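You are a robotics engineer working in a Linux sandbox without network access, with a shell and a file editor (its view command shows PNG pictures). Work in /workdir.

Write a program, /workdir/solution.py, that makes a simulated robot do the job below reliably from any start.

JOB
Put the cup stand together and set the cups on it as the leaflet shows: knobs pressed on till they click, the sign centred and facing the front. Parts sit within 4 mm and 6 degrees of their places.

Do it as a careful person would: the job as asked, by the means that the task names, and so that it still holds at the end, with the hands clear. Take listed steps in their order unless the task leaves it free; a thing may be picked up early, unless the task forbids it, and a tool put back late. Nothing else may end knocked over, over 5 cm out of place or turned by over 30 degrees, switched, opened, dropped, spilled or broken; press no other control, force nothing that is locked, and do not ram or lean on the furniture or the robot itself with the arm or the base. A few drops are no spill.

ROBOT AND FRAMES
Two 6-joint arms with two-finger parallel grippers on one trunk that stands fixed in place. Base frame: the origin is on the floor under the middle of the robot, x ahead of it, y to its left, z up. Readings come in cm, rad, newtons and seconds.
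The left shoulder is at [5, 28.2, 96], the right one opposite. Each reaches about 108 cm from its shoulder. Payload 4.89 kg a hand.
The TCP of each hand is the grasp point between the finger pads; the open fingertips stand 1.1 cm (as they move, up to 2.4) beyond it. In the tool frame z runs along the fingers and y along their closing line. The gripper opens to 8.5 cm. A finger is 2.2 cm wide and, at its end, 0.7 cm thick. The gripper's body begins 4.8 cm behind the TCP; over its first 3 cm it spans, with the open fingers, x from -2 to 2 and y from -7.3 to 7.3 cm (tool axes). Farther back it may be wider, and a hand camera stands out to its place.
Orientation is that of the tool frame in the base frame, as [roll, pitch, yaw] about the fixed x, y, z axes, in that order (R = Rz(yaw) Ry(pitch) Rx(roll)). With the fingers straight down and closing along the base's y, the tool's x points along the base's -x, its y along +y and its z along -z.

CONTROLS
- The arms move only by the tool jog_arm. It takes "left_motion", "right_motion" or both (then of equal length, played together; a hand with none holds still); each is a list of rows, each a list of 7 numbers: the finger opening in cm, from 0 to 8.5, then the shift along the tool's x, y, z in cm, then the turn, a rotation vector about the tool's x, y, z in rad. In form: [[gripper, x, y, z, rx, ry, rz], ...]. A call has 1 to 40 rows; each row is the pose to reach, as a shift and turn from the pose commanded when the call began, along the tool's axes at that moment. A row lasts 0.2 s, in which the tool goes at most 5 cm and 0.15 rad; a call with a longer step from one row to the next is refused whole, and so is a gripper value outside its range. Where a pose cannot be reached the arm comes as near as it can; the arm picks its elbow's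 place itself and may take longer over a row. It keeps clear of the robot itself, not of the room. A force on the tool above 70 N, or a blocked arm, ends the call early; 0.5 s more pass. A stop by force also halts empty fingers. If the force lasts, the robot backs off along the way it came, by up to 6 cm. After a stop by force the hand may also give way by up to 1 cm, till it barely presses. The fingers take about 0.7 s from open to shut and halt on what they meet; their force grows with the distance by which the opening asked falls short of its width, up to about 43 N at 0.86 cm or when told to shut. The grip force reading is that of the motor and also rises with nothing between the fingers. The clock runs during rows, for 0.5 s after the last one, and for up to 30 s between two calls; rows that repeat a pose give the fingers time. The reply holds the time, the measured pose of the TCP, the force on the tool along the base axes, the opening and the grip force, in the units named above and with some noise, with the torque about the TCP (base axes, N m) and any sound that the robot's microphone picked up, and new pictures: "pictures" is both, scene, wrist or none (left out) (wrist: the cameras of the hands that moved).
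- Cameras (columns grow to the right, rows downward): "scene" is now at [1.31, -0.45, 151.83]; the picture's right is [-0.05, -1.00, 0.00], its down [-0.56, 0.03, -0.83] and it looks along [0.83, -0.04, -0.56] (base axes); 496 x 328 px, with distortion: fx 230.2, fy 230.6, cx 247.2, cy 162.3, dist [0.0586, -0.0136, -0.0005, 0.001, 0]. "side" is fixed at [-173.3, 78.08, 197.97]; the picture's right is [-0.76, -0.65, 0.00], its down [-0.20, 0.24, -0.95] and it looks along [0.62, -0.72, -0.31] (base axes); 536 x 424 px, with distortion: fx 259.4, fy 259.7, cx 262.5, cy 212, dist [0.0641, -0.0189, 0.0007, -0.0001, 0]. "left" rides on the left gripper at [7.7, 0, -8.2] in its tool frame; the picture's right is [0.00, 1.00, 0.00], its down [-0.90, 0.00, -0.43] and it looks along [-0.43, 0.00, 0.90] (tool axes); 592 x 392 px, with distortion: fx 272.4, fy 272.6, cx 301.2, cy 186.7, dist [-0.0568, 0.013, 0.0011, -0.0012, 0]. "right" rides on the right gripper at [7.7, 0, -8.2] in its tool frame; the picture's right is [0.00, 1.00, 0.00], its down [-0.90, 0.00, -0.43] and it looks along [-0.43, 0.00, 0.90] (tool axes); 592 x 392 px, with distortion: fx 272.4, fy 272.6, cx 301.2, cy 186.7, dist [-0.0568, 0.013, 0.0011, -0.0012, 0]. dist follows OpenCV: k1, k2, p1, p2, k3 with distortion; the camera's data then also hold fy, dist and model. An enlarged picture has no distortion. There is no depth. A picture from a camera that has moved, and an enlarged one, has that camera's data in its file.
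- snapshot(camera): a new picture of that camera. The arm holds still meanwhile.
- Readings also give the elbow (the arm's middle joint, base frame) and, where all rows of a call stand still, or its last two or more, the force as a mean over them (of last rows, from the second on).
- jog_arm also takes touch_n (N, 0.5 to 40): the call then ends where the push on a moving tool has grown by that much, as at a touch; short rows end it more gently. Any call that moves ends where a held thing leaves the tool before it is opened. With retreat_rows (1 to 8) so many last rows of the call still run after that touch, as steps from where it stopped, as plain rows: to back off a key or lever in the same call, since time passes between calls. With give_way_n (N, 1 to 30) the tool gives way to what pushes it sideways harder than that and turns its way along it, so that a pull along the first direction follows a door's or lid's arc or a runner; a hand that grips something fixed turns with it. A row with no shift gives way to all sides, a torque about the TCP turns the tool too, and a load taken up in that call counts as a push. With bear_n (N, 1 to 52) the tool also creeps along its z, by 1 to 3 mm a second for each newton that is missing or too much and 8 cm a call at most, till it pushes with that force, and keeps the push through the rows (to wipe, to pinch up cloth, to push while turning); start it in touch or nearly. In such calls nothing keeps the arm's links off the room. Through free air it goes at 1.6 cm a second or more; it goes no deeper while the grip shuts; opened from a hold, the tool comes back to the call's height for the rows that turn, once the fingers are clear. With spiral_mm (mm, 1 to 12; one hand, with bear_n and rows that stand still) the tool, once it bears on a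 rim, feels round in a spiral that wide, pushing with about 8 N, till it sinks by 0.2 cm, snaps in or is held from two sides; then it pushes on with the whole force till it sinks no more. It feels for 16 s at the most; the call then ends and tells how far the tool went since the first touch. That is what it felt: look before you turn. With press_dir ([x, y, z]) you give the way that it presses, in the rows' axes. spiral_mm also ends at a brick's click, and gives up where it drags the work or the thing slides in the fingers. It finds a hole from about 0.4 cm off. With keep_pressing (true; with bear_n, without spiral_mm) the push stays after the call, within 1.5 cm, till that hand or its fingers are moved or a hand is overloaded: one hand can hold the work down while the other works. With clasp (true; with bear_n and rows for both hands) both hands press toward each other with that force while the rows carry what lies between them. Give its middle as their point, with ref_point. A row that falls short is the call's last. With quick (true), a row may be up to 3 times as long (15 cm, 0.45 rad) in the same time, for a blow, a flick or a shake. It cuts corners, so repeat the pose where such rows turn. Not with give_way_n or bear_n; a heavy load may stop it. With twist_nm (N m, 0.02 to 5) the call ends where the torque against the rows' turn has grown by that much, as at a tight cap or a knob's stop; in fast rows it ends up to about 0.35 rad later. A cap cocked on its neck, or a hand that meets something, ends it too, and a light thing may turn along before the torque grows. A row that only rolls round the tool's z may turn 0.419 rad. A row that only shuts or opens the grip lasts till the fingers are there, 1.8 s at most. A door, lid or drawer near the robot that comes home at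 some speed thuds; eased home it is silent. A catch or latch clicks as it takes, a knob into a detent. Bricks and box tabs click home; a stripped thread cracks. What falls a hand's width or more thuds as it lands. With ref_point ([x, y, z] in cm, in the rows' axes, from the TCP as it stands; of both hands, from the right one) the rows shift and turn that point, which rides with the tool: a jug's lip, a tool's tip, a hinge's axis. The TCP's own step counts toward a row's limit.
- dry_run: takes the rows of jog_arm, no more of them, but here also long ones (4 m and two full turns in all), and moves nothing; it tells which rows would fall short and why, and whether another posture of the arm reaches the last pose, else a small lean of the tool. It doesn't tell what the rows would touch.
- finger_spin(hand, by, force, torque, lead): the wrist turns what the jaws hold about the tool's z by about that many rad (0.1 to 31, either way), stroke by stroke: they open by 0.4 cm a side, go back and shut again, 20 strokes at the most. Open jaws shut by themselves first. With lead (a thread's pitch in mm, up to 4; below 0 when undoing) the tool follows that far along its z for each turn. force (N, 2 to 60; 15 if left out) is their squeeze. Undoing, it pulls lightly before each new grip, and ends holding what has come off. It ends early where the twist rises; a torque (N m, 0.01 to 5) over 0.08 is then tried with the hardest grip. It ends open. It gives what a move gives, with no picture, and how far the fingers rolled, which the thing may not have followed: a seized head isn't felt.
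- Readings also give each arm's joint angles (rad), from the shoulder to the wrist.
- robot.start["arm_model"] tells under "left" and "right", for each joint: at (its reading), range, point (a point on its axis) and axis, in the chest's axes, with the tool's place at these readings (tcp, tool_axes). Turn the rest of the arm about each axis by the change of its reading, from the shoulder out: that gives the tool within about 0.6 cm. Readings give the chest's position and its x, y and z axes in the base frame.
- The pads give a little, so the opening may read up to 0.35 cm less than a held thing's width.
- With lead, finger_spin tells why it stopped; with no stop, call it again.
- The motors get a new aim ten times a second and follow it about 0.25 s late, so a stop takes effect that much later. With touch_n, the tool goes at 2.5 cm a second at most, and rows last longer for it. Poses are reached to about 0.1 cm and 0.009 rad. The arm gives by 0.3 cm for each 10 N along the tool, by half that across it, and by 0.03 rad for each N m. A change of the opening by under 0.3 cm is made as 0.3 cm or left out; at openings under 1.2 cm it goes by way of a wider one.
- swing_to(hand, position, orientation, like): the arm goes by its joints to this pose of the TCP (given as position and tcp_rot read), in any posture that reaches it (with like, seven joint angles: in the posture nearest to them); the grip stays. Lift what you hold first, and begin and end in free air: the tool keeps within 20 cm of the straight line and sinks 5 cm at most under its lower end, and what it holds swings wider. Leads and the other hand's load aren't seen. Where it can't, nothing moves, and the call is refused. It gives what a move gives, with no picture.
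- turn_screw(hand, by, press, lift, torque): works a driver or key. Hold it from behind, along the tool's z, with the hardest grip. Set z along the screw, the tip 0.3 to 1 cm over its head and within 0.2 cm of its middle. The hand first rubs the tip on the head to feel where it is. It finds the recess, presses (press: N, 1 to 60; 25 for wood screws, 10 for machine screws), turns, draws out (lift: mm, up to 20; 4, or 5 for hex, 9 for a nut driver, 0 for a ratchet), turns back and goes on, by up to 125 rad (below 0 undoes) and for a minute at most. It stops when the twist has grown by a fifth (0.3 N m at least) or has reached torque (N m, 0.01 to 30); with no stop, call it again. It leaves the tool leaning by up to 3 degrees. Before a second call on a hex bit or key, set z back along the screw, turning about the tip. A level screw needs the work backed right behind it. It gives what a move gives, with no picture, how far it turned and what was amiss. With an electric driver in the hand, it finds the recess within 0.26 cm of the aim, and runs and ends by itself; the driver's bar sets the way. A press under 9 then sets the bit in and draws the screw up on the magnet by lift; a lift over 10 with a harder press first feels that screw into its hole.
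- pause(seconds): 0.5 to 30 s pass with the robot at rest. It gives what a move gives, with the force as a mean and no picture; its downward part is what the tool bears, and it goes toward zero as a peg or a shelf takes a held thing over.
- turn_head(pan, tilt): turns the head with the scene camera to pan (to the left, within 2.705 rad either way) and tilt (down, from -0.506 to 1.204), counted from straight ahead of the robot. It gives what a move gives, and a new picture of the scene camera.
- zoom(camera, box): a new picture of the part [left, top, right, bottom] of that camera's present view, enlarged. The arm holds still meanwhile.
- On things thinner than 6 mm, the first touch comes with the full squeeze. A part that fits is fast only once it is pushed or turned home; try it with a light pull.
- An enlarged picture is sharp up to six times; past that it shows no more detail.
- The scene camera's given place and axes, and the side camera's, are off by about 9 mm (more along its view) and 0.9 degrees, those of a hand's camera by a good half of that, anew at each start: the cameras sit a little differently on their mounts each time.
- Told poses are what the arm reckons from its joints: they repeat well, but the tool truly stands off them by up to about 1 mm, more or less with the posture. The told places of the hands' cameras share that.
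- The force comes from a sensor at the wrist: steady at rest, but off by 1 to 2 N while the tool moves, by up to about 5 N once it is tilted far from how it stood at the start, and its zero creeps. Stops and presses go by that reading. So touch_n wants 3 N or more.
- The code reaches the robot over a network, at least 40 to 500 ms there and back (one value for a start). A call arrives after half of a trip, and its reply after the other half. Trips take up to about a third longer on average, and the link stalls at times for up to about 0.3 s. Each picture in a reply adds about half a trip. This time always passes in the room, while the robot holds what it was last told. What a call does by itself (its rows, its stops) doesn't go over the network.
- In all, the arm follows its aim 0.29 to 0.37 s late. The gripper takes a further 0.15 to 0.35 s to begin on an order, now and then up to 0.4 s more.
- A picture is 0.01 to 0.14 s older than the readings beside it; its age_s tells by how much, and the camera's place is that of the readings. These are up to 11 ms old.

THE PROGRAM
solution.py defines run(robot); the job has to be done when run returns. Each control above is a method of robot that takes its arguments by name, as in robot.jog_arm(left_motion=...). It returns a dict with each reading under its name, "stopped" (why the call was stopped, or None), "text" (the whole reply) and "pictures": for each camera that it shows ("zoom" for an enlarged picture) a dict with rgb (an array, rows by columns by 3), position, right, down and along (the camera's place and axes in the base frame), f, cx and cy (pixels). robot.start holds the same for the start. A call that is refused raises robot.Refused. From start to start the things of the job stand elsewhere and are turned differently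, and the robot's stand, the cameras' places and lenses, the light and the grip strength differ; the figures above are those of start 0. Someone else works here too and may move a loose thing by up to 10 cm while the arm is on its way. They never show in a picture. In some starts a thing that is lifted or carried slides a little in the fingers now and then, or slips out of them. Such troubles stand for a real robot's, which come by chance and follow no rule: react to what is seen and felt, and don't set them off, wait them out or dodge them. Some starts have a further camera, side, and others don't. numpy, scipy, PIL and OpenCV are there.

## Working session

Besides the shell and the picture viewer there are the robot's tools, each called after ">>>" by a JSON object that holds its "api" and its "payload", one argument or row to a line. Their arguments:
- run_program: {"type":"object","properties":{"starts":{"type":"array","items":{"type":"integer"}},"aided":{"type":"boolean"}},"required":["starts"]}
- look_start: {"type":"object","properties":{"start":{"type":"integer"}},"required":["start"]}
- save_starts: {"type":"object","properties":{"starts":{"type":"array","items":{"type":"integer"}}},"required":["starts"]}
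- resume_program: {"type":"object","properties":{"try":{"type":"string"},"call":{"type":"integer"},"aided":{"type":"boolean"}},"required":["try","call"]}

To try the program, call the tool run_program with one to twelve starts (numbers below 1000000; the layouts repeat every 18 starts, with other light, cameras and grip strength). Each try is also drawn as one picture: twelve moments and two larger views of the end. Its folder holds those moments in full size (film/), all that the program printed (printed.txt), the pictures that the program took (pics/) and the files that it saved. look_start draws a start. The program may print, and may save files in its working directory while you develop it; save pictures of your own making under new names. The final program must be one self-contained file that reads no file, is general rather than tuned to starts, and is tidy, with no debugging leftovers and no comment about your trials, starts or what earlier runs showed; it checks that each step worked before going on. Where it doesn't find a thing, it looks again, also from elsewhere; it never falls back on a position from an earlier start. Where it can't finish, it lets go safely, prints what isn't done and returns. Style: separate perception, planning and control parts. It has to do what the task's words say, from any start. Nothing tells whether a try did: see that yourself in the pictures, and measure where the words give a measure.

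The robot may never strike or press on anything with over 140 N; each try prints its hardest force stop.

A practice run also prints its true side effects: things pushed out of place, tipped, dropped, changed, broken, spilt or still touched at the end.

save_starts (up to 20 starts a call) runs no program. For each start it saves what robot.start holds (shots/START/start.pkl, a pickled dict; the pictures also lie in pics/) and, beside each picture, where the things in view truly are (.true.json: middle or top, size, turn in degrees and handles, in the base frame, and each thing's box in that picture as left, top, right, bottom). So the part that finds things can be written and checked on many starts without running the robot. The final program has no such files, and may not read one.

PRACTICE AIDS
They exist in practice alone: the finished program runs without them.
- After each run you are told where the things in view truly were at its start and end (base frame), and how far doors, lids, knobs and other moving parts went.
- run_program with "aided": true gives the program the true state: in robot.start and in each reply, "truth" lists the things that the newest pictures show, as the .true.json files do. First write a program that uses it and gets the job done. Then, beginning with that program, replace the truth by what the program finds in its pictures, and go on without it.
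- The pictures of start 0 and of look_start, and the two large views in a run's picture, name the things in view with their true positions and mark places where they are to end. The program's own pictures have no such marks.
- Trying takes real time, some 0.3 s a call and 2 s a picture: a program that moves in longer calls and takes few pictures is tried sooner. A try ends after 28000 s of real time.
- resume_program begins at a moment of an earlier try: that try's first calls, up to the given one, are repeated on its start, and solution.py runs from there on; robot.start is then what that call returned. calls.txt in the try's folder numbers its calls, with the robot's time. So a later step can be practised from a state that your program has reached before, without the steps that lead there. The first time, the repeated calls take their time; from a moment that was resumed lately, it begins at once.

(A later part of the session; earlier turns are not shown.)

>>> {"api": "run_program", "payload": {
  "starts": [210,194,195,196,197,198,199,200,201,202,203,204]
}}

```text
start 210: the program ran to its end; ended at 1517 s after 590 calls; force stops 0; side effects: none; picture: runs/026_start210/film.png
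truly, at the start (base frame, cm): cup stand base middle [86.0, -12.8, 74.0], turned -84.0 degrees; stepped side middle [87.3, -32.4, 80.6], turned -90.0 degrees; sign post middle [74.3, -32.4, 83.0], turned -90.0 degrees; stepped side middle [87.3, -38.0, 80.6], turned -90.0 degrees; sign post middle [74.3, -38.0, 83.0], turned -90.0 degrees; stand shelf middle [79.8, 7.0, 73.6], turned 0.0 degrees; green sipping cup middle [74.3, -44.9, 74.6], turned 174.0 degrees; green sipping cup middle [84.6, -55.9, 74.6], turned -172.0 degrees; stand shelf middle [78.3, 15.9, 73.6], turned -2.0 degrees; white sipping cup middle [83.1, -47.9, 74.6], turned -179.0 degrees; white sipping cup middle [96.6, -55.5, 74.6], turned -154.0 degrees; stand shelf middle [82.2, 28.4, 73.6], turned 1.0 degrees; red sipping cup middle [97.6, -45.8, 74.6], turned -175.0 degrees; red sipping cup middle [75.8, -54.0, 74.6], turned -180.0 degrees; cup sign middle [66.3, -43.0, 76.3], turned -97.0 degrees; black knob middle [66.9, -0.9, 74.0], turned 31.0 degrees
truly, at the end (base frame, cm): cup stand base middle [81.4, -12.6, 74.0], turned -89.0 degrees; stepped side middle [79.8, -2.6, 80.3], turned -89.0 degrees; sign post middle [91.0, -2.5, 82.9], turned 91.0 degrees; stepped side middle [80.0, -22.6, 80.3], turned -89.0 degrees; sign post middle [91.2, -22.5, 82.9], turned -89.0 degrees; stand shelf middle [79.9, -12.7, 81.3], turned 91.0 degrees; green sipping cup middle [73.9, -16.6, 79.6], turned -121.0 degrees; green sipping cup middle [73.8, -8.7, 79.6], turned -147.0 degrees; stand shelf middle [85.9, -12.5, 84.8], turned 91.0 degrees; white sipping cup middle [79.9, -8.7, 83.1], turned -148.0 degrees; white sipping cup middle [80.0, -16.6, 83.1], turned -126.0 degrees; stand shelf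 middle [73.9, -12.7, 77.8], turned -90.0 degrees; red sipping cup middle [85.9, -16.6, 86.6], turned -168.0 degrees; red sipping cup middle [85.8, -8.5, 86.6], turned -164.0 degrees; cup sign middle [91.1, -12.4, 92.9], turned -89.0 degrees; black knob middle [86.0, -22.6, 86.4], turned 26.0 degrees

start 194: the program ran to its end; ended at 1734 s after 692 calls; force stops 0; side effects: none; picture: runs/026_start194/film.png
truly, at the start (base frame, cm): cup stand base middle [94.7, 2.1, 74.0], turned -86.0 degrees; stepped side middle [93.8, -17.2, 80.6], turned -93.0 degrees; sign post middle [80.8, -16.6, 83.0], turned -93.0 degrees; stepped side middle [93.5, -22.8, 80.6], turned -93.0 degrees; sign post middle [80.5, -22.2, 83.0], turned -93.0 degrees; stand shelf middle [83.1, 21.9, 73.6], turned -3.0 degrees; green sipping cup middle [77.1, -29.8, 74.6], turned 177.0 degrees; green sipping cup middle [86.5, -39.2, 74.6], turned 163.0 degrees; stand shelf middle [85.2, 31.6, 73.6], turned 1.0 degrees; white sipping cup middle [88.6, -31.4, 74.6], turned 179.0 degrees; white sipping cup middle [97.1, -40.4, 74.6], turned -166.0 degrees; stand shelf middle [92.5, 42.3, 73.6], turned -13.0 degrees; red sipping cup middle [97.5, -30.6, 74.6], turned -171.0 degrees; red sipping cup middle [77.6, -39.5, 74.6], turned 161.0 degrees; cup sign middle [70.6, -30.9, 76.3], turned -88.0 degrees; black knob middle [79.1, 6.0, 74.0], turned -90.0 degrees
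truly, at the end (base frame, cm): cup stand base middle [79.4, 2.3, 74.0], turned -92.0 degrees; stepped side middle [78.3, 12.3, 80.3], turned -92.0 degrees; sign post middle [89.4, 12.0, 82.9], turned -92.0 degrees; stepped side middle [77.6, -7.6, 80.3], turned -92.0 degrees; sign post middle [88.8, -8.0, 82.9], turned 88.0 degrees; stand shelf middle [78.0, 2.3, 81.3], turned -92.0 degrees; green sipping cup middle [72.0, 6.6, 79.6], turned 178.0 degrees; green sipping cup middle [71.8, -1.4, 79.6], turned 172.0 degrees; stand shelf middle [72.0, 2.6, 77.8], turned -92.0 degrees; white sipping cup middle [78.0, 6.3, 83.1], turned 161.0 degrees; white sipping cup middle [77.8, -1.7, 83.1], turned -151.0 degrees; stand shelf middle [84.0, 2.1, 84.8], turned -92.0 degrees; red sipping cup middle [83.8, -1.8, 86.6], turned 147.0 degrees; red sipping cup middle [84.1, 6.1, 86.6], turned -167.0 degrees; cup sign middle [89.1, 1.9, 92.9], turned -92.0 degrees; black knob middle [77.6, -7.6, 82.9], turned -75.0 degrees

start 195: the program ran to its end; ended at 1637 s after 661 calls; force stops 0; side effects: none; picture: runs/026_start195/film.png
truly, at the start (base frame, cm): cup stand base middle [85.6, -8.8, 74.0], turned -91.0 degrees; stepped side middle [91.6, -27.0, 80.6], turned -88.0 degrees; sign post middle [78.6, -27.5, 83.0], turned -88.0 degrees; stepped side middle [91.8, -32.6, 80.6], turned -88.0 degrees; sign post middle [78.8, -33.1, 83.0], turned -88.0 degrees; stand shelf middle [77.8, 11.8, 73.6], turned 178.0 degrees; green sipping cup middle [75.4, -40.6, 74.6], turned -172.0 degrees; green sipping cup middle [84.5, -51.1, 74.6], turned 179.0 degrees; stand shelf middle [78.4, 21.0, 73.6], turned 1.0 degrees; white sipping cup middle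 [84.2, -41.8, 74.6], turned -162.0 degrees; white sipping cup middle [101.8, -40.8, 74.6], turned -178.0 degrees; stand shelf middle [95.2, 34.4, 73.6], turned 1.0 degrees; red sipping cup middle [93.7, -45.2, 74.6], turned 166.0 degrees; red sipping cup middle [75.4, -48.8, 74.6], turned -136.0 degrees; cup sign middle [65.6, -38.4, 76.3], turned -91.0 degrees; black knob middle [63.6, -0.8, 74.0], turned -54.0 degrees
truly, at the end (base frame, cm): cup stand base middle [78.3, -8.6, 74.0], turned -89.0 degrees; stepped side middle [76.6, 1.4, 80.3], turned -89.0 degrees; sign post middle [87.8, 1.6, 82.9], turned 91.0 degrees; stepped side middle [77.1, -18.6, 80.3], turned -89.0 degrees; sign post middle [88.2, -18.4, 82.9], turned 91.0 degrees; stand shelf middle [70.9, -8.8, 77.8], turned 91.0 degrees; green sipping cup middle [70.9, -12.8, 79.6], turned -125.0 degrees; green sipping cup middle [70.8, -4.8, 79.6], turned -169.0 degrees; stand shelf middle [76.9, -8.6, 81.3], turned -89.0 degrees; white sipping cup middle [76.7, -4.6, 83.1], turned -148.0 degrees; white sipping cup middle [77.0, -12.6, 83.1], turned -161.0 degrees; stand shelf middle [82.9, -8.5, 84.8], turned -89.0 degrees; red sipping cup middle [83.0, -12.5, 86.6], turned 179.0 degrees; red sipping cup middle [82.8, -4.5, 86.6], turned -103.0 degrees; cup sign middle [88.0, -8.4, 92.9], turned -89.0 degrees; black knob middle [71.1, -18.8, 79.4], turned -56.0 degrees

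start 196: the program ran to its end; ended at 1498 s after 654 calls; force stops 0; side effects: none; picture: runs/026_start196/film.png
truly, at the start (base frame, cm): cup stand base middle [93.2, -7.9, 74.0], turned -79.0 degrees; stepped side middle [92.3, -27.4, 80.6], turned -90.0 degrees; sign post middle [79.3, -27.4, 83.0], turned -90.0 degrees; stepped side middle [92.3, -33.0, 80.6], turned -90.0 degrees; sign post middle [79.3, -33.0, 83.0], turned -90.0 degrees; stand shelf middle [86.3, 12.8, 73.6], turned -2.0 degrees; green sipping cup middle [80.4, -40.5, 74.6], turned -152.0 degrees; green sipping cup middle [88.4, -49.6, 74.6], turned 168.0 degrees; stand shelf middle [86.6, 20.9, 73.6], turned 2.0 degrees; white sipping cup middle [88.1, -39.6, 74.6], turned -174.0 degrees; white sipping cup middle [108.9, -44.3, 74.6], turned -150.0 degrees; stand shelf middle [84.8, 31.5, 73.6], turned 12.0 degrees; red sipping cup middle [96.1, -43.4, 74.6], turned 174.0 degrees; red sipping cup middle [80.8, -49.1, 74.6], turned 171.0 degrees; cup sign middle [70.8, -40.2, 76.3], turned -99.0 degrees; black knob middle [67.7, 5.0, 74.0], turned -85.0 degrees
truly, at the end (base frame, cm): cup stand base middle [78.7, -7.7, 74.0], turned -91.0 degrees; stepped side middle [77.4, 2.3, 80.3], turned -91.0 degrees; sign post middle [88.6, 2.0, 82.9], turned 89.0 degrees; stepped side middle [77.0, -17.7, 80.3], turned -91.0 degrees; sign post middle [88.2, -17.9, 82.9], turned 89.0 degrees; stand shelf middle [71.2, -7.5, 77.8], turned -91.0 degrees; green sipping cup middle [71.1, -11.5, 79.6], turned -107.0 degrees; green sipping cup middle [71.3, -3.5, 79.6], turned -180.0 degrees; stand shelf middle [83.2, -7.9, 84.8], turned -91.0 degrees; white sipping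 cup middle [77.3, -3.6, 83.1], turned 125.0 degrees; white sipping cup middle [77.2, -11.7, 83.1], turned -166.0 degrees; stand shelf middle [77.3, -7.7, 81.3], turned -91.0 degrees; red sipping cup middle [83.2, -11.9, 86.6], turned -169.0 degrees; red sipping cup middle [83.4, -3.9, 86.6], turned -173.0 degrees; cup sign middle [88.4, -8.0, 92.9], turned -92.0 degrees; black knob middle [71.4, 2.4, 79.4], turned -33.0 degrees

start 197: the program ran to its end; ended at 1460 s after 579 calls; force stops 0; side effects: none; picture: runs/026_start197/film.png
truly, at the start (base frame, cm): cup stand base middle [85.4, -2.3, 74.0], turned -84.0 degrees; stepped side middle [86.4, -22.2, 80.6], turned -90.0 degrees; sign post middle [73.4, -22.3, 83.0], turned -90.0 degrees; stepped side middle [86.4, -27.8, 80.6], turned -90.0 degrees; sign post middle [73.4, -27.9, 83.0], turned -90.0 degrees; stand shelf middle [79.8, 17.0, 73.6], turned 0.0 degrees; green sipping cup middle [74.4, -36.6, 74.6], turned 173.0 degrees; green sipping cup middle [84.5, -43.2, 74.6], turned 175.0 degrees; stand shelf middle [83.5, 26.7, 73.6], turned -1.0 degrees; white sipping cup middle [82.9, -36.2, 74.6], turned 176.0 degrees; white sipping cup middle [98.6, -45.2, 74.6], turned 177.0 degrees; stand shelf middle [83.8, 37.6, 73.6], turned -4.0 degrees; red sipping cup middle [96.2, -36.0, 74.6], turned 142.0 degrees; red sipping cup middle [72.8, -44.1, 74.6], turned -173.0 degrees; cup sign middle [65.2, -35.7, 76.3], turned -92.0 degrees; black knob middle [67.7, 9.2, 74.0], turned -103.0 degrees
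truly, at the end (base frame, cm): cup stand base middle [80.0, -2.3, 74.0], turned -87.0 degrees; stepped side middle [78.1, 7.6, 80.3], turned -87.0 degrees; sign post middle [89.2, 8.1, 82.9], turned -88.0 degrees; stepped side middle [79.0, -12.4, 80.3], turned -87.0 degrees; sign post middle [90.1, -11.8, 82.9], turned -87.0 degrees; stand shelf middle [78.5, -2.4, 81.3], turned -87.0 degrees; green sipping cup middle [72.8, -6.7, 79.6], turned -179.0 degrees; green sipping cup middle [72.4, 1.3, 79.6], turned -169.0 degrees; stand shelf middle [84.6, -2.1, 84.8], turned -87.0 degrees; white sipping cup middle [78.4, 1.6, 83.1], turned -149.0 degrees; white sipping cup middle [78.6, -6.4, 83.1], turned -175.0 degrees; stand shelf middle [72.6, -2.7, 77.8], turned -87.0 degrees; red sipping cup middle [84.4, 1.9, 86.6], turned 130.0 degrees; red sipping cup middle [84.7, -6.1, 86.6], turned 175.0 degrees; cup sign middle [89.7, -1.9, 92.9], turned -87.0 degrees; black knob middle [85.0, -12.1, 86.4], turned -132.0 degrees

start 198: the program ran to its end; ended at 1705 s after 655 calls; force stops 0; side effects: none; picture: runs/026_start198/film.png
truly, at the start (base frame, cm): cup stand base middle [84.8, -2.9, 74.0], turned -96.0 degrees; stepped side middle [87.8, -22.4, 80.6], turned -86.0 degrees; sign post middle [74.8, -23.3, 83.0], turned -86.0 degrees; stepped side middle [88.2, -28.0, 80.6], turned -86.0 degrees; sign post middle [75.3, -28.9, 83.0], turned -86.0 degrees; stand shelf middle [77.2, 17.2, 73.6], turned -1.0 degrees; green sipping cup middle [72.4, -36.8, 74.6], turned -6.0 degrees; green sipping cup middle [84.0, -46.9, 74.6], turned -179.0 degrees; stand shelf middle [81.9, 27.3, 73.6], turned -4.0 degrees; white sipping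 cup middle [82.4, -36.5, 74.6], turned -169.0 degrees; white sipping cup middle [100.6, -43.1, 74.6], turned -2.0 degrees; stand shelf middle [75.7, 37.9, 73.6], turned -10.0 degrees; red sipping cup middle [92.7, -36.1, 74.6], turned -179.0 degrees; red sipping cup middle [75.5, -45.8, 74.6], turned 163.0 degrees; cup sign middle [64.4, -35.0, 76.3], turned -85.0 degrees; black knob middle [63.3, 6.9, 74.0], turned -104.0 degrees
truly, at the end (base frame, cm): cup stand base middle [73.3, -2.9, 74.0], turned -88.0 degrees; stepped side middle [71.5, 7.1, 80.3], turned -88.0 degrees; sign post middle [82.7, 7.4, 82.9], turned 92.0 degrees; stepped side middle [72.0, -12.9, 80.3], turned -89.0 degrees; sign post middle [83.2, -12.6, 82.9], turned 92.0 degrees; stand shelf middle [65.8, -3.0, 77.8], turned -89.0 degrees; green sipping cup middle [65.7, 0.9, 79.6], turned 2.0 degrees; green sipping cup middle [65.9, -7.1, 79.6], turned -152.0 degrees; stand shelf middle [77.8, -2.7, 84.8], turned -89.0 degrees; white sipping cup middle [71.7, 1.1, 83.1], turned -166.0 degrees; white sipping cup middle [71.9, -6.9, 83.1], turned 58.0 degrees; stand shelf middle [71.8, -2.9, 81.3], turned -88.0 degrees; red sipping cup middle [77.9, -6.7, 86.6], turned -178.0 degrees; red sipping cup middle [77.6, 1.3, 86.6], turned -178.0 degrees; cup sign middle [82.9, -2.7, 92.9], turned -89.0 degrees; black knob middle [71.5, 7.1, 82.9], turned -84.0 degrees

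start 199: the program ran to its end; ended at 3165 s after 1030 calls; force stops 0; side effects: stand sign on the floor; picture: runs/026_start199/film.png
truly, at the start (base frame, cm): cup stand base middle [88.8, -8.1, 74.0], turned -87.0 degrees; stepped side middle [86.4, -27.7, 80.6], turned -89.0 degrees; sign post middle [73.4, -28.0, 83.0], turned -89.0 degrees; stepped side middle [86.5, -33.3, 80.6], turned -89.0 degrees; sign post middle [73.5, -33.6, 83.0], turned -89.0 degrees; stand shelf middle [88.5, 11.8, 73.6], turned 5.0 degrees; green sipping cup middle [76.2, -40.9, 74.6], turned -176.0 degrees; green sipping cup middle [84.3, -49.5, 74.6], turned 175.0 degrees; stand shelf middle [80.5, 21.0, 73.6], turned 3.0 degrees; white sipping cup middle [85.1, -41.0, 74.6], turned -180.0 degrees; white sipping cup middle [99.4, -42.3, 74.6], turned -157.0 degrees; stand shelf middle [83.0, 32.2, 73.6], turned 4.0 degrees; red sipping cup middle [91.9, -40.9, 74.6], turned -180.0 degrees; red sipping cup middle [76.4, -50.7, 74.6], turned -173.0 degrees; cup sign middle [64.4, -40.1, 76.3], turned -89.0 degrees; black knob middle [71.9, 1.9, 74.0], turned -2.0 degrees
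truly, at the end (base frame, cm): cup stand base middle [74.5, -9.5, 74.0], turned -86.0 degrees; stepped side middle [72.4, 0.4, 80.3], turned -86.0 degrees; sign post middle [83.5, 1.1, 82.9], turned 93.0 degrees; stepped side middle [73.7, -19.5, 80.3], turned -86.0 degrees; sign post middle [84.8, -18.8, 82.9], turned 94.0 degrees; stand shelf middle [73.0, -9.5, 81.3], turned -86.0 degrees; green sipping cup middle [76.2, -40.9, 74.6], turned -176.0 degrees; green sipping cup middle [84.3, -49.5, 74.6], turned 175.0 degrees; stand shelf middle [67.1, -10.0, 77.8], turned -87.0 degrees; white sipping cup middle [85.1, -41.0, 74.6], turned -180.0 degrees; white sipping cup middle [99.4, -42.3, 74.6], turned -157.0 degrees; stand shelf middle [79.1, -9.2, 84.8], turned -86.0 degrees; red sipping cup middle [91.9, -40.9, 74.6], turned -180.0 degrees; red sipping cup middle [76.4, -50.7, 74.6], turned -173.0 degrees; cup sign middle [41.4, -25.7, 0.2], turned -51.0 degrees; black knob middle [78.4, 0.8, 86.4], turned 21.0 degrees
Stopped, because a sign was not found.
Not in place: 1 x sign, 2 x red cup, 2 x white cup, 2 x green cup

start 200: the program ran to its end; ended at 1571 s after 558 calls; force stops 0; side effects: none; picture: runs/026_start200/film.png
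truly, at the start (base frame, cm): cup stand base middle [87.3, -13.7, 74.0], turned -92.0 degrees; stepped side middle [90.2, -32.1, 80.6], turned -89.0 degrees; sign post middle [77.2, -32.3, 83.0], turned -89.0 degrees; stepped side middle [90.3, -37.7, 80.6], turned -89.0 degrees; sign post middle [77.3, -37.9, 83.0], turned -89.0 degrees; stand shelf middle [84.4, 6.0, 73.6], turned -178.0 degrees; green sipping cup middle [74.8, -45.5, 74.6], turned -180.0 degrees; green sipping cup middle [83.2, -54.5, 74.6], turned 10.0 degrees; stand shelf middle [80.5, 15.1, 73.6], turned -5.0 degrees; white sipping cup middle [84.2, -46.1, 74.6], turned 159.0 degrees; white sipping cup middle [99.5, -46.0, 74.6], turned 168.0 degrees; stand shelf middle [93.1, 29.6, 73.6], turned 176.0 degrees; red sipping cup middle [91.8, -45.5, 74.6], turned -180.0 degrees; red sipping cup middle [74.8, -53.5, 74.6], turned -180.0 degrees; cup sign middle [67.4, -44.5, 76.3], turned -94.0 degrees; black knob middle [62.7, -1.9, 74.0], turned -102.0 degrees
truly, at the end (base frame, cm): cup stand base middle [79.5, -13.7, 74.0], turned -85.0 degrees; stepped side middle [77.1, -3.9, 80.3], turned -85.0 degrees; sign post middle [88.2, -2.9, 82.9], turned 95.0 degrees; stepped side middle [79.0, -23.8, 80.3], turned -85.0 degrees; sign post middle [90.1, -22.8, 82.9], turned -85.0 degrees; stand shelf middle [78.1, -13.8, 81.3], turned -85.0 degrees; green sipping cup middle [72.5, -18.4, 79.6], turned -129.0 degrees; green sipping cup middle [71.8, -10.4, 79.6], turned 33.0 degrees; stand shelf middle [84.1, -13.3, 84.8], turned 95.0 degrees; white sipping cup middle [77.7, -9.9, 83.1], turned -166.0 degrees; white sipping cup middle [78.4, -17.8, 83.1], turned -172.0 degrees; stand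 shelf middle [72.1, -14.3, 77.8], turned 95.0 degrees; red sipping cup middle [83.7, -9.4, 86.6], turned -160.0 degrees; red sipping cup middle [84.4, -17.3, 86.6], turned -129.0 degrees; cup sign middle [89.2, -12.8, 92.9], turned -85.0 degrees; black knob middle [85.0, -23.2, 86.4], turned -125.0 degrees

start 201: the program ran to its end; ended at 2157 s after 780 calls; force stops 0; side effects: stand knob10 on the floor; picture: runs/026_start201/film.png
truly, at the start (base frame, cm): cup stand base middle [90.0, 3.7, 74.0], turned -89.0 degrees; stepped side middle [86.2, -17.0, 80.6], turned -93.0 degrees; sign post middle [73.2, -16.3, 83.0], turned -93.0 degrees; stepped side middle [85.9, -22.6, 80.6], turned -93.0 degrees; sign post middle [72.9, -21.9, 83.0], turned -93.0 degrees; stand shelf middle [80.0, 22.4, 73.6], turned -3.0 degrees; green sipping cup middle [72.6, -30.8, 74.6], turned 175.0 degrees; green sipping cup middle [84.9, -38.8, 74.6], turned 177.0 degrees; stand shelf middle [77.0, 32.2, 73.6], turned 5.0 degrees; white sipping cup middle [80.5, -31.2, 74.6], turned -92.0 degrees; white sipping cup middle [103.7, -38.1, 74.6], turned 158.0 degrees; stand shelf middle [83.9, 41.3, 73.6], turned -179.0 degrees; red sipping cup middle [95.0, -32.0, 74.6], turned -153.0 degrees; red sipping cup middle [76.6, -39.4, 74.6], turned 161.0 degrees; cup sign middle [64.8, -30.0, 76.3], turned -88.0 degrees; black knob middle [73.0, 1.6, 74.0], turned -79.0 degrees
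truly, at the end (base frame, cm): cup stand base middle [73.9, 2.2, 74.0], turned -88.0 degrees; stepped side middle [72.1, 12.2, 80.3], turned -88.0 degrees; sign post middle [73.2, -16.3, 83.0], turned -93.0 degrees; stepped side middle [72.8, -7.8, 80.3], turned -88.0 degrees; sign post middle [72.9, -21.9, 83.0], turned -93.0 degrees; stand shelf middle [66.5, 1.9, 77.8], turned -88.0 degrees; green sipping cup middle [72.6, -30.8, 74.6], turned 175.0 degrees; green sipping cup middle [84.9, -38.8, 74.6], turned 177.0 degrees; stand shelf middle [72.5, 2.2, 81.3], turned -88.0 degrees; white sipping cup middle [80.5, -31.2, 74.6], turned -92.0 degrees; white sipping cup middle [103.7, -38.1, 74.6], turned 158.0 degrees; stand shelf middle [78.5, 2.4, 84.8], turned 92.0 degrees; red sipping cup middle [95.0, -32.0, 74.6], turned -153.0 degrees; red sipping cup middle [76.6, -39.4, 74.6], turned 161.0 degrees; cup sign middle [64.8, -30.0, 76.3], turned -88.0 degrees; black knob middle [78.1, 12.4, 86.4], turned 21.0 degrees
Stopped, because a knob was not found.
Not in place: 1 x knob, 2 x post, 1 x sign, 2 x red cup, 2 x white cup, 2 x green cup

start 202: the program ran to its end; ended at 1434 s after 610 calls; force stops 0; side effects: none; picture: runs/026_start202/film.png
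truly, at the start (base frame, cm): cup stand base middle [87.7, -2.8, 74.0], turned -82.0 degrees; stepped side middle [87.3, -22.4, 80.6], turned -90.0 degrees; sign post middle [74.3, -22.4, 83.0], turned -90.0 degrees; stepped side middle [87.3, -28.0, 80.6], turned -90.0 degrees; sign post middle [74.3, -28.0, 83.0], turned -90.0 degrees; stand shelf middle [78.4, 18.3, 73.6], turned 1.0 degrees; green sipping cup middle [74.5, -36.2, 74.6], turned 171.0 degrees; green sipping cup middle [82.3, -44.7, 74.6], turned 136.0 degrees; stand shelf middle [87.5, 30.3, 73.6], turned 11.0 degrees; white sipping cup middle [84.0, -35.5, 74.6], turned 179.0 degrees; white sipping cup middle [101.5, -42.6, 74.6], turned -164.0 degrees; stand shelf middle [75.3, 40.1, 73.6], turned 0.0 degrees; red sipping cup middle [92.8, -36.5, 74.6], turned -159.0 degrees; red sipping cup middle [73.8, -44.8, 74.6], turned -179.0 degrees; cup sign middle [66.3, -33.6, 76.3], turned -83.0 degrees; black knob middle [70.2, 8.1, 74.0], turned -72.0 degrees
truly, at the end (base frame, cm): cup stand base middle [74.4, -2.7, 74.0], turned -87.0 degrees; stepped side middle [72.5, 7.2, 80.3], turned -87.0 degrees; sign post middle [84.6, -12.2, 82.9], turned -87.0 degrees; stepped side middle [73.4, -12.8, 80.3], turned -87.0 degrees; sign post middle [83.6, 7.8, 82.9], turned 93.0 degrees; stand shelf middle [73.0, -2.8, 81.3], turned -88.0 degrees; green sipping cup middle [67.2, -7.0, 79.6], turned 172.0 degrees; green sipping cup middle [66.7, 0.9, 79.6], turned 153.0 degrees; stand shelf middle [78.9, -2.5, 84.8], turned -87.0 degrees; white sipping cup middle [72.8, 1.2, 83.1], turned -136.0 degrees; white sipping cup middle [73.1, -6.8, 83.1], turned -116.0 degrees; stand shelf middle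 [67.0, -3.1, 77.8], turned -87.0 degrees; red sipping cup middle [79.1, -6.4, 86.6], turned -158.0 degrees; red sipping cup middle [78.7, 1.6, 86.6], turned -158.0 degrees; cup sign middle [84.1, -2.3, 92.9], turned -87.0 degrees; black knob middle [79.4, -12.5, 86.4], turned -158.0 degrees

start 203: the program ran to its end; ended at 1625 s after 628 calls; force stops 0; side effects: none; picture: runs/026_start203/film.png
truly, at the start (base frame, cm): cup stand base middle [94.4, -12.6, 74.0], turned -91.0 degrees; stepped side middle [91.8, -32.1, 80.6], turned -93.0 degrees; sign post middle [78.8, -31.5, 83.0], turned -93.0 degrees; stepped side middle [91.6, -37.7, 80.6], turned -93.0 degrees; sign post middle [78.6, -37.1, 83.0], turned -93.0 degrees; stand shelf middle [82.0, 6.9, 73.6], turned -180.0 degrees; green sipping cup middle [80.9, -46.3, 74.6], turned 179.0 degrees; green sipping cup middle [87.5, -55.1, 74.6], turned 174.0 degrees; stand shelf middle [82.7, 15.5, 73.6], turned -4.0 degrees; white sipping cup middle [87.9, -46.8, 74.6], turned -172.0 degrees; white sipping cup middle [98.5, -54.5, 74.6], turned -54.0 degrees; stand shelf middle [86.0, 27.5, 73.6], turned 13.0 degrees; red sipping cup middle [96.3, -47.0, 74.6], turned -179.0 degrees; red sipping cup middle [78.9, -53.5, 74.6], turned -170.0 degrees; cup sign middle [69.8, -44.7, 76.3], turned -95.0 degrees; black knob middle [72.6, 0.9, 74.0], turned -83.0 degrees
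truly, at the end (base frame, cm): cup stand base middle [78.4, -12.5, 74.0], turned -90.0 degrees; stepped side middle [76.9, -2.5, 80.3], turned -90.0 degrees; sign post middle [88.1, -2.4, 82.9], turned 90.0 degrees; stepped side middle [77.1, -22.5, 80.3], turned -90.0 degrees; sign post middle [88.2, -22.4, 82.9], turned 90.0 degrees; stand shelf middle [83.0, -12.5, 84.8], turned 90.0 degrees; green sipping cup middle [70.9, -8.6, 79.6], turned -164.0 degrees; green sipping cup middle [70.9, -16.5, 79.6], turned -172.0 degrees; stand shelf middle [77.0, -12.5, 81.3], turned -90.0 degrees; white sipping cup middle [77.0, -8.5, 83.1], turned -127.0 degrees; white sipping cup middle [77.0, -16.5, 83.1], turned -22.0 degrees; stand shelf middle [71.0, -12.5, 77.8], turned -90.0 degrees; red sipping cup middle [83.0, -16.4, 86.6], turned -149.0 degrees; red sipping cup middle [82.9, -8.4, 86.6], turned -108.0 degrees; cup sign middle [88.2, -12.5, 92.9], turned -90.0 degrees; black knob middle [71.1, -22.6, 79.4], turned -96.0 degrees

start 204: the program ran to its end; ended at 1936 s after 698 calls; force stops 0; side effects: none; picture: runs/026_start204/film.png
truly, at the start (base frame, cm): cup stand base middle [87.4, -3.2, 74.0], turned -98.0 degrees; stepped side middle [87.3, -22.4, 80.6], turned -90.0 degrees; sign post middle [74.3, -22.4, 83.0], turned -90.0 degrees; stepped side middle [87.3, -28.0, 80.6], turned -90.0 degrees; sign post middle [74.3, -28.0, 83.0], turned -90.0 degrees; stand shelf middle [80.4, 17.6, 73.6], turned -3.0 degrees; green sipping cup middle [75.3, -36.1, 74.6], turned 171.0 degrees; green sipping cup middle [83.4, -44.1, 74.6], turned 173.0 degrees; stand shelf middle [80.7, 29.2, 73.6], turned 0.0 degrees; white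 sipping cup middle [82.6, -36.0, 74.6], turned -173.0 degrees; white sipping cup middle [102.3, -41.2, 74.6], turned 35.0 degrees; stand shelf middle [75.8, 39.3, 73.6], turned -6.0 degrees; red sipping cup middle [93.1, -35.6, 74.6], turned -178.0 degrees; red sipping cup middle [74.8, -46.6, 74.6], turned 177.0 degrees; cup sign middle [67.0, -33.9, 76.3], turned -93.0 degrees; black knob middle [70.3, 9.2, 74.0], turned -54.0 degrees
truly, at the end (base frame, cm): cup stand base middle [74.0, -3.3, 74.0], turned -90.0 degrees; stepped side middle [72.6, 6.7, 80.3], turned -90.0 degrees; sign post middle [83.7, 6.7, 82.9], turned 90.0 degrees; stepped side middle [72.5, -13.3, 80.3], turned -90.0 degrees; sign post middle [83.6, -13.3, 82.9], turned 90.0 degrees; stand shelf middle [78.6, -3.4, 84.8], turned -90.0 degrees; green sipping cup middle [66.4, -7.3, 79.6], turned -177.0 degrees; green sipping cup middle [66.5, 0.7, 79.6], turned -175.0 degrees; stand shelf middle [66.5, -3.3, 77.8], turned -90.0 degrees; white sipping cup middle [72.6, 0.7, 83.1], turned -130.0 degrees; white sipping cup middle [72.5, -7.3, 83.1], turned 77.0 degrees; stand shelf middle [72.5, -3.2, 81.3], turned -90.0 degrees; red sipping cup middle [78.5, -7.4, 86.6], turned -179.0 degrees; red sipping cup middle [78.6, 0.7, 86.6], turned -163.0 degrees; cup sign middle [83.6, -3.3, 92.9], turned -90.0 degrees; black knob middle [72.6, 6.7, 82.9], turned -90.0 degrees
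```

```bash
cd /workdir; ls runs/026_start199 runs/026_start199/film | head -60; ls runs/026_start199/pics | wc -l; head -c 1500 runs/026_start199/calls.txt; grep -n -i "left the\|slip\|thud\|fell\|leaves" runs/026_start199/calls.txt | head; grep -n -i "left the\|slip\|thud\|fell\|leaves" runs/026_start201/calls.txt | head
```

```text
runs/026_start199:
calls.txt
film
film.png
pics
printed.txt
solution.py

runs/026_start199/film:
00_0s.png
01_61s.png
02_178s.png
03_299s.png
04_474s.png
05_738s.png
06_1019s.png
07_1348s.png
08_1681s.png
09_2081s.png
10_2572s.png
11_3165s.png
682
1 1.6 s jog_arm
2 4.4 s jog_arm
3 4.6 s snapshot
4 7.7 s jog_arm
5 7.9 s snapshot
6 11.2 s jog_arm
7 13.0 s jog_arm
8 15.4 s jog_arm
9 15.6 s snapshot
10 18.5 s jog_arm
11 18.7 s snapshot
12 21.6 s jog_arm
13 28.2 s jog_arm
14 28.4 s zoom
15 32.1 s jog_arm
16 32.3 s zoom
17 37.6 s jog_arm
18 38.6 s jog_arm
19 38.8 s zoom
20 43.7 s jog_arm
21 43.9 s zoom
22 47.4 s jog_arm
23 51.2 s jog_arm
24 51.4 s zoom
25 55.1 s jog_arm
26 55.3 s zoom
27 60.8 s jog_arm
28 61.8 s jog_arm
29 62.3 s zoom
30 67.8 s jog_arm
31 68.0 s zoom
32 71.0 s jog_arm
33 89.1 s jog_arm
34 89.3 s zoom
35 121.3 s jog_arm
36 124.4 s jog_arm
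37 136.4 s jog_arm
38 136.5 s zoom
39 138.1 s jog_arm
40 140.3 s jog_arm
41 141.9 s jog_arm
42 144.1 s jog_arm
43 148.2 s jog_arm
44 150.8 s jog_arm
45 151.0 s zoom
46 152.5 s jog_arm
47 153.8 s jog_arm
48 155.0 s jog_arm
49 158.4 s jog_arm
50 159.8 s jog_arm
51 161.8 s jog_arm
52 162.1 s zoom
53 178.3 s jog_arm
54 180.6 s jog_arm
55 188.9 s jog_arm
56 189.2 s zoom
57 190.7 s jog_arm
58 192.7 s jog_arm
59 194.3 s jog_arm
60 196.5 s jog_arm
61 202.6 s jog_arm
62 205.3 s jog_arm
63 205.5 s zoom
64 207.0 s jog_arm
65 208.2 s jog_arm
66 209.6 s jog_arm
67 213.1 s jog_arm
68 214.5 s jog_arm
69 216.6 s jog_arm
70 216.8 s zoom
71 223.7 s jog_arm
72 223.8 s zoom
73 225.3 s jog_arm
74 227.4 s jog_arm
75 229.1 s jog_arm
76 231.3 s jog_arm
77 234.3 s jog_arm
78 237.0 s jog_arm
79 237.1 s zoom
80 238.8 s jog_arm
81 240.2 s jog_arm
82 241.4 s jog_arm
83 245.1 s jog_arm
84 246.5 s jog_arm
```

View /workdir/runs/026_start199/film.png

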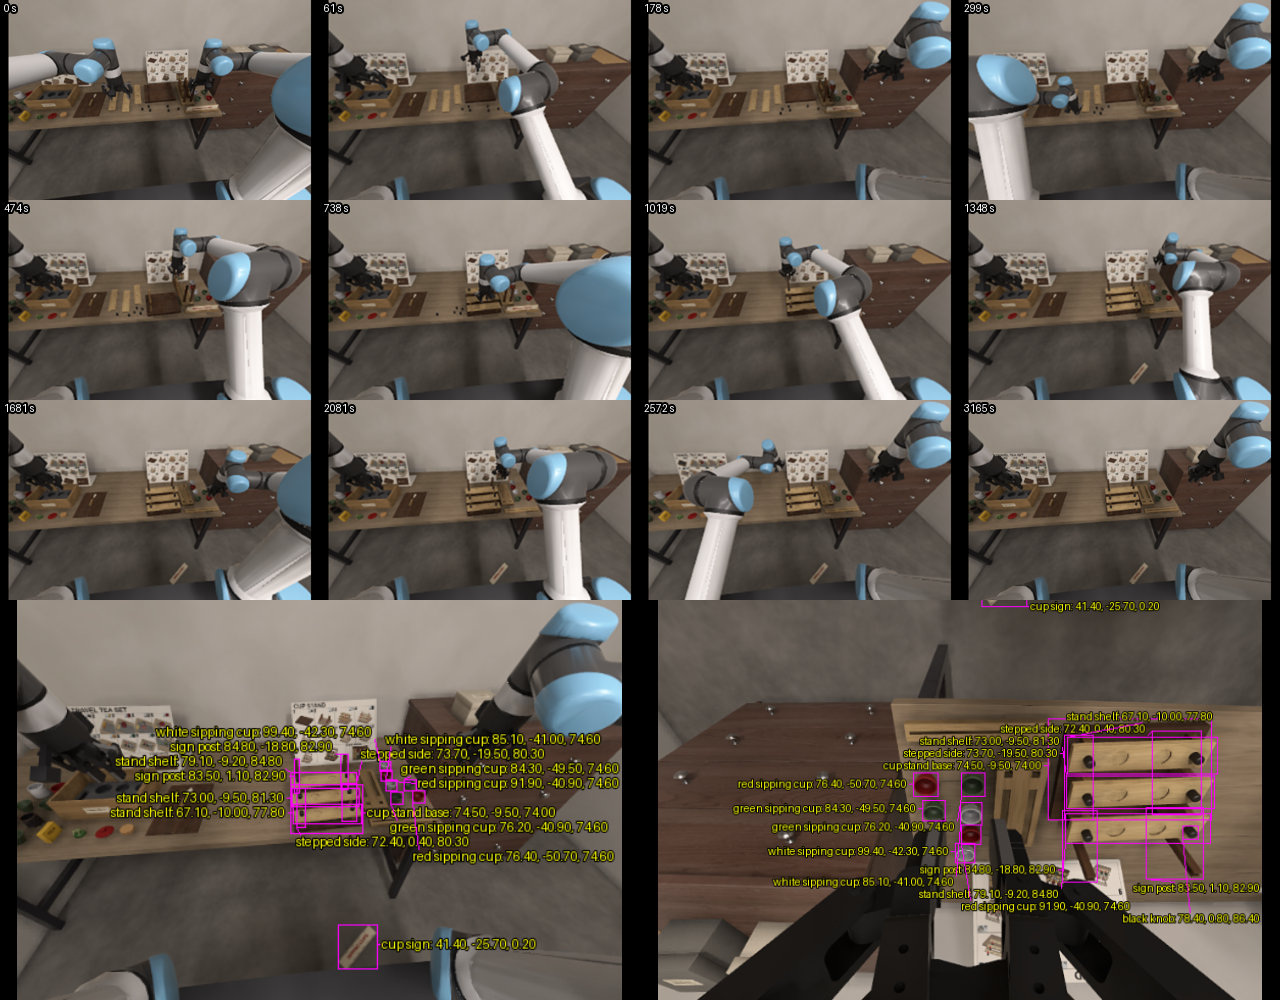

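View /workdir/runs/026_start201/film.png

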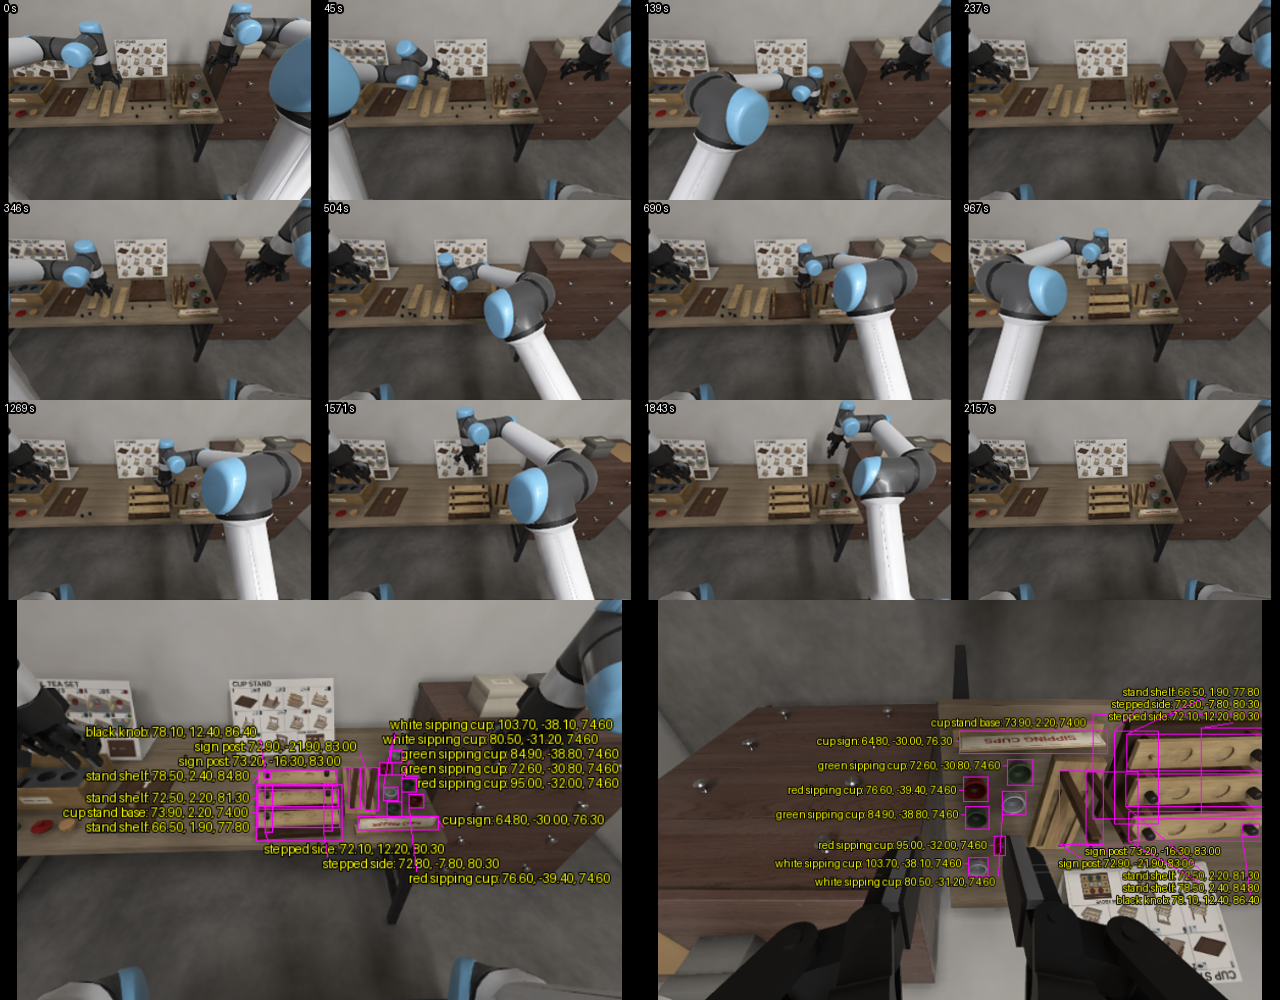

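```bash
cd /workdir; ls -la --time-style=full-iso runs/026_*/film.png | awk '{print $7,$9}'; cat dev/off.py; ls runs/026_start199/pics | head -8; awk '$2>1019 && $2<1250' runs/026_start199/calls.txt | tr '\n' ';'
```

```text
00:00:00.000000000 runs/026_start194/film.png
00:00:00.000000000 runs/026_start195/film.png
00:00:00.000000000 runs/026_start196/film.png
00:00:00.000000000 runs/026_start197/film.png
00:00:00.000000000 runs/026_start198/film.png
00:00:00.000000000 runs/026_start199/film.png
00:00:00.000000000 runs/026_start200/film.png
00:00:00.000000000 runs/026_start201/film.png
00:00:00.000000000 runs/026_start202/film.png
00:00:00.000000000 runs/026_start203/film.png
00:00:00.000000000 runs/026_start204/film.png
00:00:00.000000000 runs/026_start210/film.png
"""offline helpers"""
import sys, glob, pickle, time, types
from PIL import Image
SRC=''.join(open(f).read() for f in sorted(glob.glob('/workdir/dev/src/*.py')))
exec(compile(SRC,'/tmp/all.py','exec')); open('/tmp/all.py','w').write(SRC)
np.set_printoptions(precision=2,suppress=True,linewidth=200)
def load_log(path):
    D=pickle.load(open(path,'rb')); hands={s:types.SimpleNamespace(side=s,mount=np.eye(4)) for s in('left','right')}
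    pics=[]
    for d in D['log']:
        p=Picture(d['data'],hands[d['side']],fingers(d['opening']).grown(.3).moved(d['pose'])); p.tag=d['tag']; p.tool=d['pose']; pics.append(p)
    return D['truth'],hands,pics
def true_things(truth,z=73):
    out=[]
    for t in truth:
        for key,sh in (('stand base',BASE),('stepped',SIDE),('post',POST),('shelf',SHELF),('sipping cup',CUP),('cup sign',SIGN),('black knob',KNOB)):
            if key in t['name']:
                out.append(Thing(sh,upright(*t['centre'][:2],t['foot_top_z'][0],math.radians(t['yaw'])),t['name'].split()[0] if sh is CUP else ''))
    return out
def overlay(p,things,others=(),k=1.5):
    im=(255*np.clip(p.rgb*(110/p.rgb.mean())/255,0,1)**.8).astype(np.uint8); im=cv2.resize(im,None,fx=k,fy=k,interpolation=cv2.INTER_CUBIC)
    if things:
        r=visible_edges(things,others,p,p.pose[:3,3])
        for u in p.pixels(r[:,MID]) if len(r) else []: cv2.circle(im,tuple(np.round(((u+.5)*k-.5)*16).astype(int)),20,(0,255,0),-1,cv2.LINE_AA,4)
    return im
def sheet(ims,cols,path='/tmp/s.png',w=None):
    w=w or ims[0].shape[1]; h=int(ims[0].shape[0]*w/ims[0].shape[1])
    ims=[cv2.resize(i,(w,h),interpolation=cv2.INTER_AREA) for i in ims]
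    while len(ims)%cols: ims.append(ims[0]*0)
    Image.fromarray(np.vstack([np.hstack(ims[i:i+cols]) for i in range(0,len(ims),cols)])).save(path)
def six(T): return np.r_[T[:3,3],np.degrees(turn_vector(T[:3,:3]))]
def load_scenes():
    out={}; names={s.name:s for s in (BASE,SIDE,SHELF,KNOB,POST,SIGN,CUP,RACK,HOLDER)}
    for k,(table,leaf,things) in pickle.load(open('/workdir/dev/scenes.pkl','rb')).items():
        sc=Scene(73.); sc.bare=GRID[...,1]<46; sc.table=table; sc.leaflet=Thing(LEAFLET,leaf); sc.things=[Thing(names[n],P.copy(),c) for n,P,c in things]; sc.base=sc.things[0]; sc.centre=sc.base.pose[:2,3].copy()
        for t in sc.things:
            if t.shape is SIGN and t.pose[0,1]<0: t.pose=t.pose@upright(0,0,0,math.pi)
        out[k]=sc
    return out
ARMS=[types.SimpleNamespace(side=s,arm=Arm(s)) for s in('left','right')]
import json
NAMES={s.name:s for s in (BASE,SIDE,SHELF,KNOB,POST,SIGN,CUP,RACK,HOLDER)}
def load_pic(path,mount,opening,side='left',tint=None):
    d=json.load(open(path[:-4]+'.json')); d['rgb']=np.asarray(Image.open(path).convert('RGB'))
    tool=rigid(pose(d['position'],np.array([d['right'],d['down'],d['along']]).T))@inverse(CAMERA)
    h=types.SimpleNamespace(side=side,mount=mount,table_tint=tint,pose=tool,opening=opening)
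    p=Picture(d,h); p.tool=tool; return p
def load_state(path):
    D=pickle.load(open(path,'rb')); sc=Scene(D['height']); sc.table=D['table']; sc.centre=D['centre']; sc.bare=D.get('bare',np.ones(GRID.shape[:2],bool)); sc.leaflet=Thing(LEAFLET,D['leaflet'])
    sc.things=[Thing(NAMES[n],rigid(P),c) for n,P,c in D['things']]; sc.base=sc.things[D['base']]
    for s,k in zip(sc.seats,D['parts']): s.part=None if k is None else sc.things[k]
    sc.last_seen=D.get('last_seen',{})
    return sc,D['hands']
def load_survey(run):
    hands={s:types.SimpleNamespace(side=s,mount=np.eye(4),table_tint=None) for s in('left','right')}; out=[]
    fs=[f for f in sorted(glob.glob(f'/workdir/runs/{run}/pics/*.png')) if '/000_' not in f]
    for f,side in zip(fs,'llrrllllrrrr'):
        p=load_pic(f,None,8.5); p.hand=hands['left' if side=='l' else 'right']; out.append(p)
    return hands,out
import re,functools
@functools.cache
def pic_files(run):
    calls=[int(l.split()[0]) for l in open(f'/workdir/runs/{run}/calls.txt') if l.split()[-1] in('zoom','snapshot')]
    fs=[f for f in sorted(glob.glob(f'/workdir/runs/{run}/pics/*.png'),key=lambda f:int(f.split('/')[-1].split('_')[0])) if '/000_' not in f]
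    return dict(zip(calls,fs))
def state_before(run,call):
    fs=[f for f in glob.glob(f'/workdir/runs/{run}/state_*.pkl') if int(f.split('_')[-1][:-4])<=call]
    return load_state(max(fs,key=lambda f:int(f.split('_')[-1][:-4])))
def pic_at(run,call):
    """the picture of that call, with the hand that moved last"""
    for l in open(f'/workdir/runs/{run}/dev.log'):
        m=re.match(r' #(\d+) t\d+ (.) n.* op ([\d.]+)',l)
        if m and int(m.group(1))<call: s,op=m.group(2),float(m.group(3))
    sc,hands=state_before(run,max(call,70)); k=int(s=='r')
    p=load_pic(pic_files(run)[call],hands[k][0],op,['left','right'][k],hands[k][1]); p.opening=op; return p
def held_cases(shape,runs):
    out=[]
    for run in runs:
        first=False
        for l in open(f'/workdir/runs/{run}/dev.log'):
            m=re.match(r'BRING (.*?) (left|right) cost \S+ grip \[(.*?)\] tilt (\S+)',l)
            if m:
                name=m.group(1); pos=np.array(m.group(3).split(),float); first=name.endswith(shape.name)
                if first: g=min(grips(shape),key=lambda g:norm(g.pose[:3,3]-pos)+abs(math.acos(min(1,-g.pose[2,2]))-float(m.group(4)))); tilt=float(m.group(4))*np.sign(g.pose[0,2]+1e-9)
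            m=re.match(r'  f\d+_held\w+ #(\d+)',l)
            if m and first: out.append((run,int(m.group(1)),name,g,tilt)); first=False
    return out
RUNS16=[f'016_start{k}' for k in (114,115,118,119,121,122,124)]
000_left.json
000_left.png
000_right.json
000_right.png
000_scene.json
000_scene.png
000_side.json
000_side.png
393 1019.4 s jog_arm;394 1020.9 s jog_arm;395 1022.1 s jog_arm;396 1023.5 s jog_arm;397 1026.5 s jog_arm;398 1027.7 s jog_arm;399 1028.9 s jog_arm;400 1030.9 s jog_arm;401 1032.3 s jog_arm;402 1033.8 s jog_arm;403 1035.0 s jog_arm;404 1038.4 s jog_arm;405 1039.6 s jog_arm;406 1040.8 s jog_arm;407 1042.0 s jog_arm;408 1043.2 s jog_arm;409 1044.5 s jog_arm;410 1045.7 s jog_arm;411 1046.9 s jog_arm;412 1049.8 s jog_arm;413 1051.7 s jog_arm;414 1053.9 s jog_arm;415 1055.9 s jog_arm;416 1061.2 s jog_arm;417 1063.4 s jog_arm;418 1063.6 s zoom;419 1067.1 s jog_arm;420 1067.3 s zoom;421 1074.6 s jog_arm;422 1076.6 s jog_arm;423 1076.8 s zoom;424 1078.4 s jog_arm;425 1080.6 s jog_arm;426 1082.2 s jog_arm;427 1084.8 s jog_arm;428 1095.2 s jog_arm;429 1100.3 s jog_arm;430 1106.3 s jog_arm;431 1106.4 s zoom;432 1108.5 s jog_arm;433 1109.7 s jog_arm;434 1111.0 s jog_arm;435 1112.2 s jog_arm;436 1114.6 s jog_arm;437 1115.8 s jog_arm;438 1117.0 s jog_arm;439 1118.2 s jog_arm;440 1119.4 s jog_arm;441 1120.6 s jog_arm;442 1121.8 s jog_arm;443 1123.0 s jog_arm;444 1126.4 s jog_arm;445 1127.8 s jog_arm;446 1129.8 s jog_arm;447 1134.6 s jog_arm;448 1134.7 s zoom;449 1138.3 s jog_arm;450 1138.4 s zoom;451 1141.2 s jog_arm;452 1149.5 s jog_arm;453 1149.7 s snapshot;454 1151.2 s jog_arm;455 1153.2 s jog_arm;456 1154.8 s jog_arm;457 1157.0 s jog_arm;458 1159.4 s jog_arm;459 1160.4 s jog_arm;460 1161.9 s jog_arm;461 1163.9 s jog_arm;462 1168.1 s jog_arm;463 1169.8 s jog_arm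;464 1170.0 s snapshot;465 1173.0 s jog_arm;466 1173.3 s snapshot;467 1176.7 s jog_arm;468 1178.3 s jog_arm;469 1178.5 s snapshot;470 1181.5 s jog_arm;471 1181.7 s snapshot;472 1214.3 s jog_arm;473 1214.6 s zoom;474 1218.3 s jog_arm;475 1218.5 s zoom;476 1224.4 s jog_arm;477 1224.6 s zoom;478 1230.2 s jog_arm;479 1230.3 s zoom;480 1233.8 s jog_arm;481 1234.0 s zoom;482 1240.0 s jog_arm;483 1240.2 s zoom;484 1246.7 s jog_arm;
```

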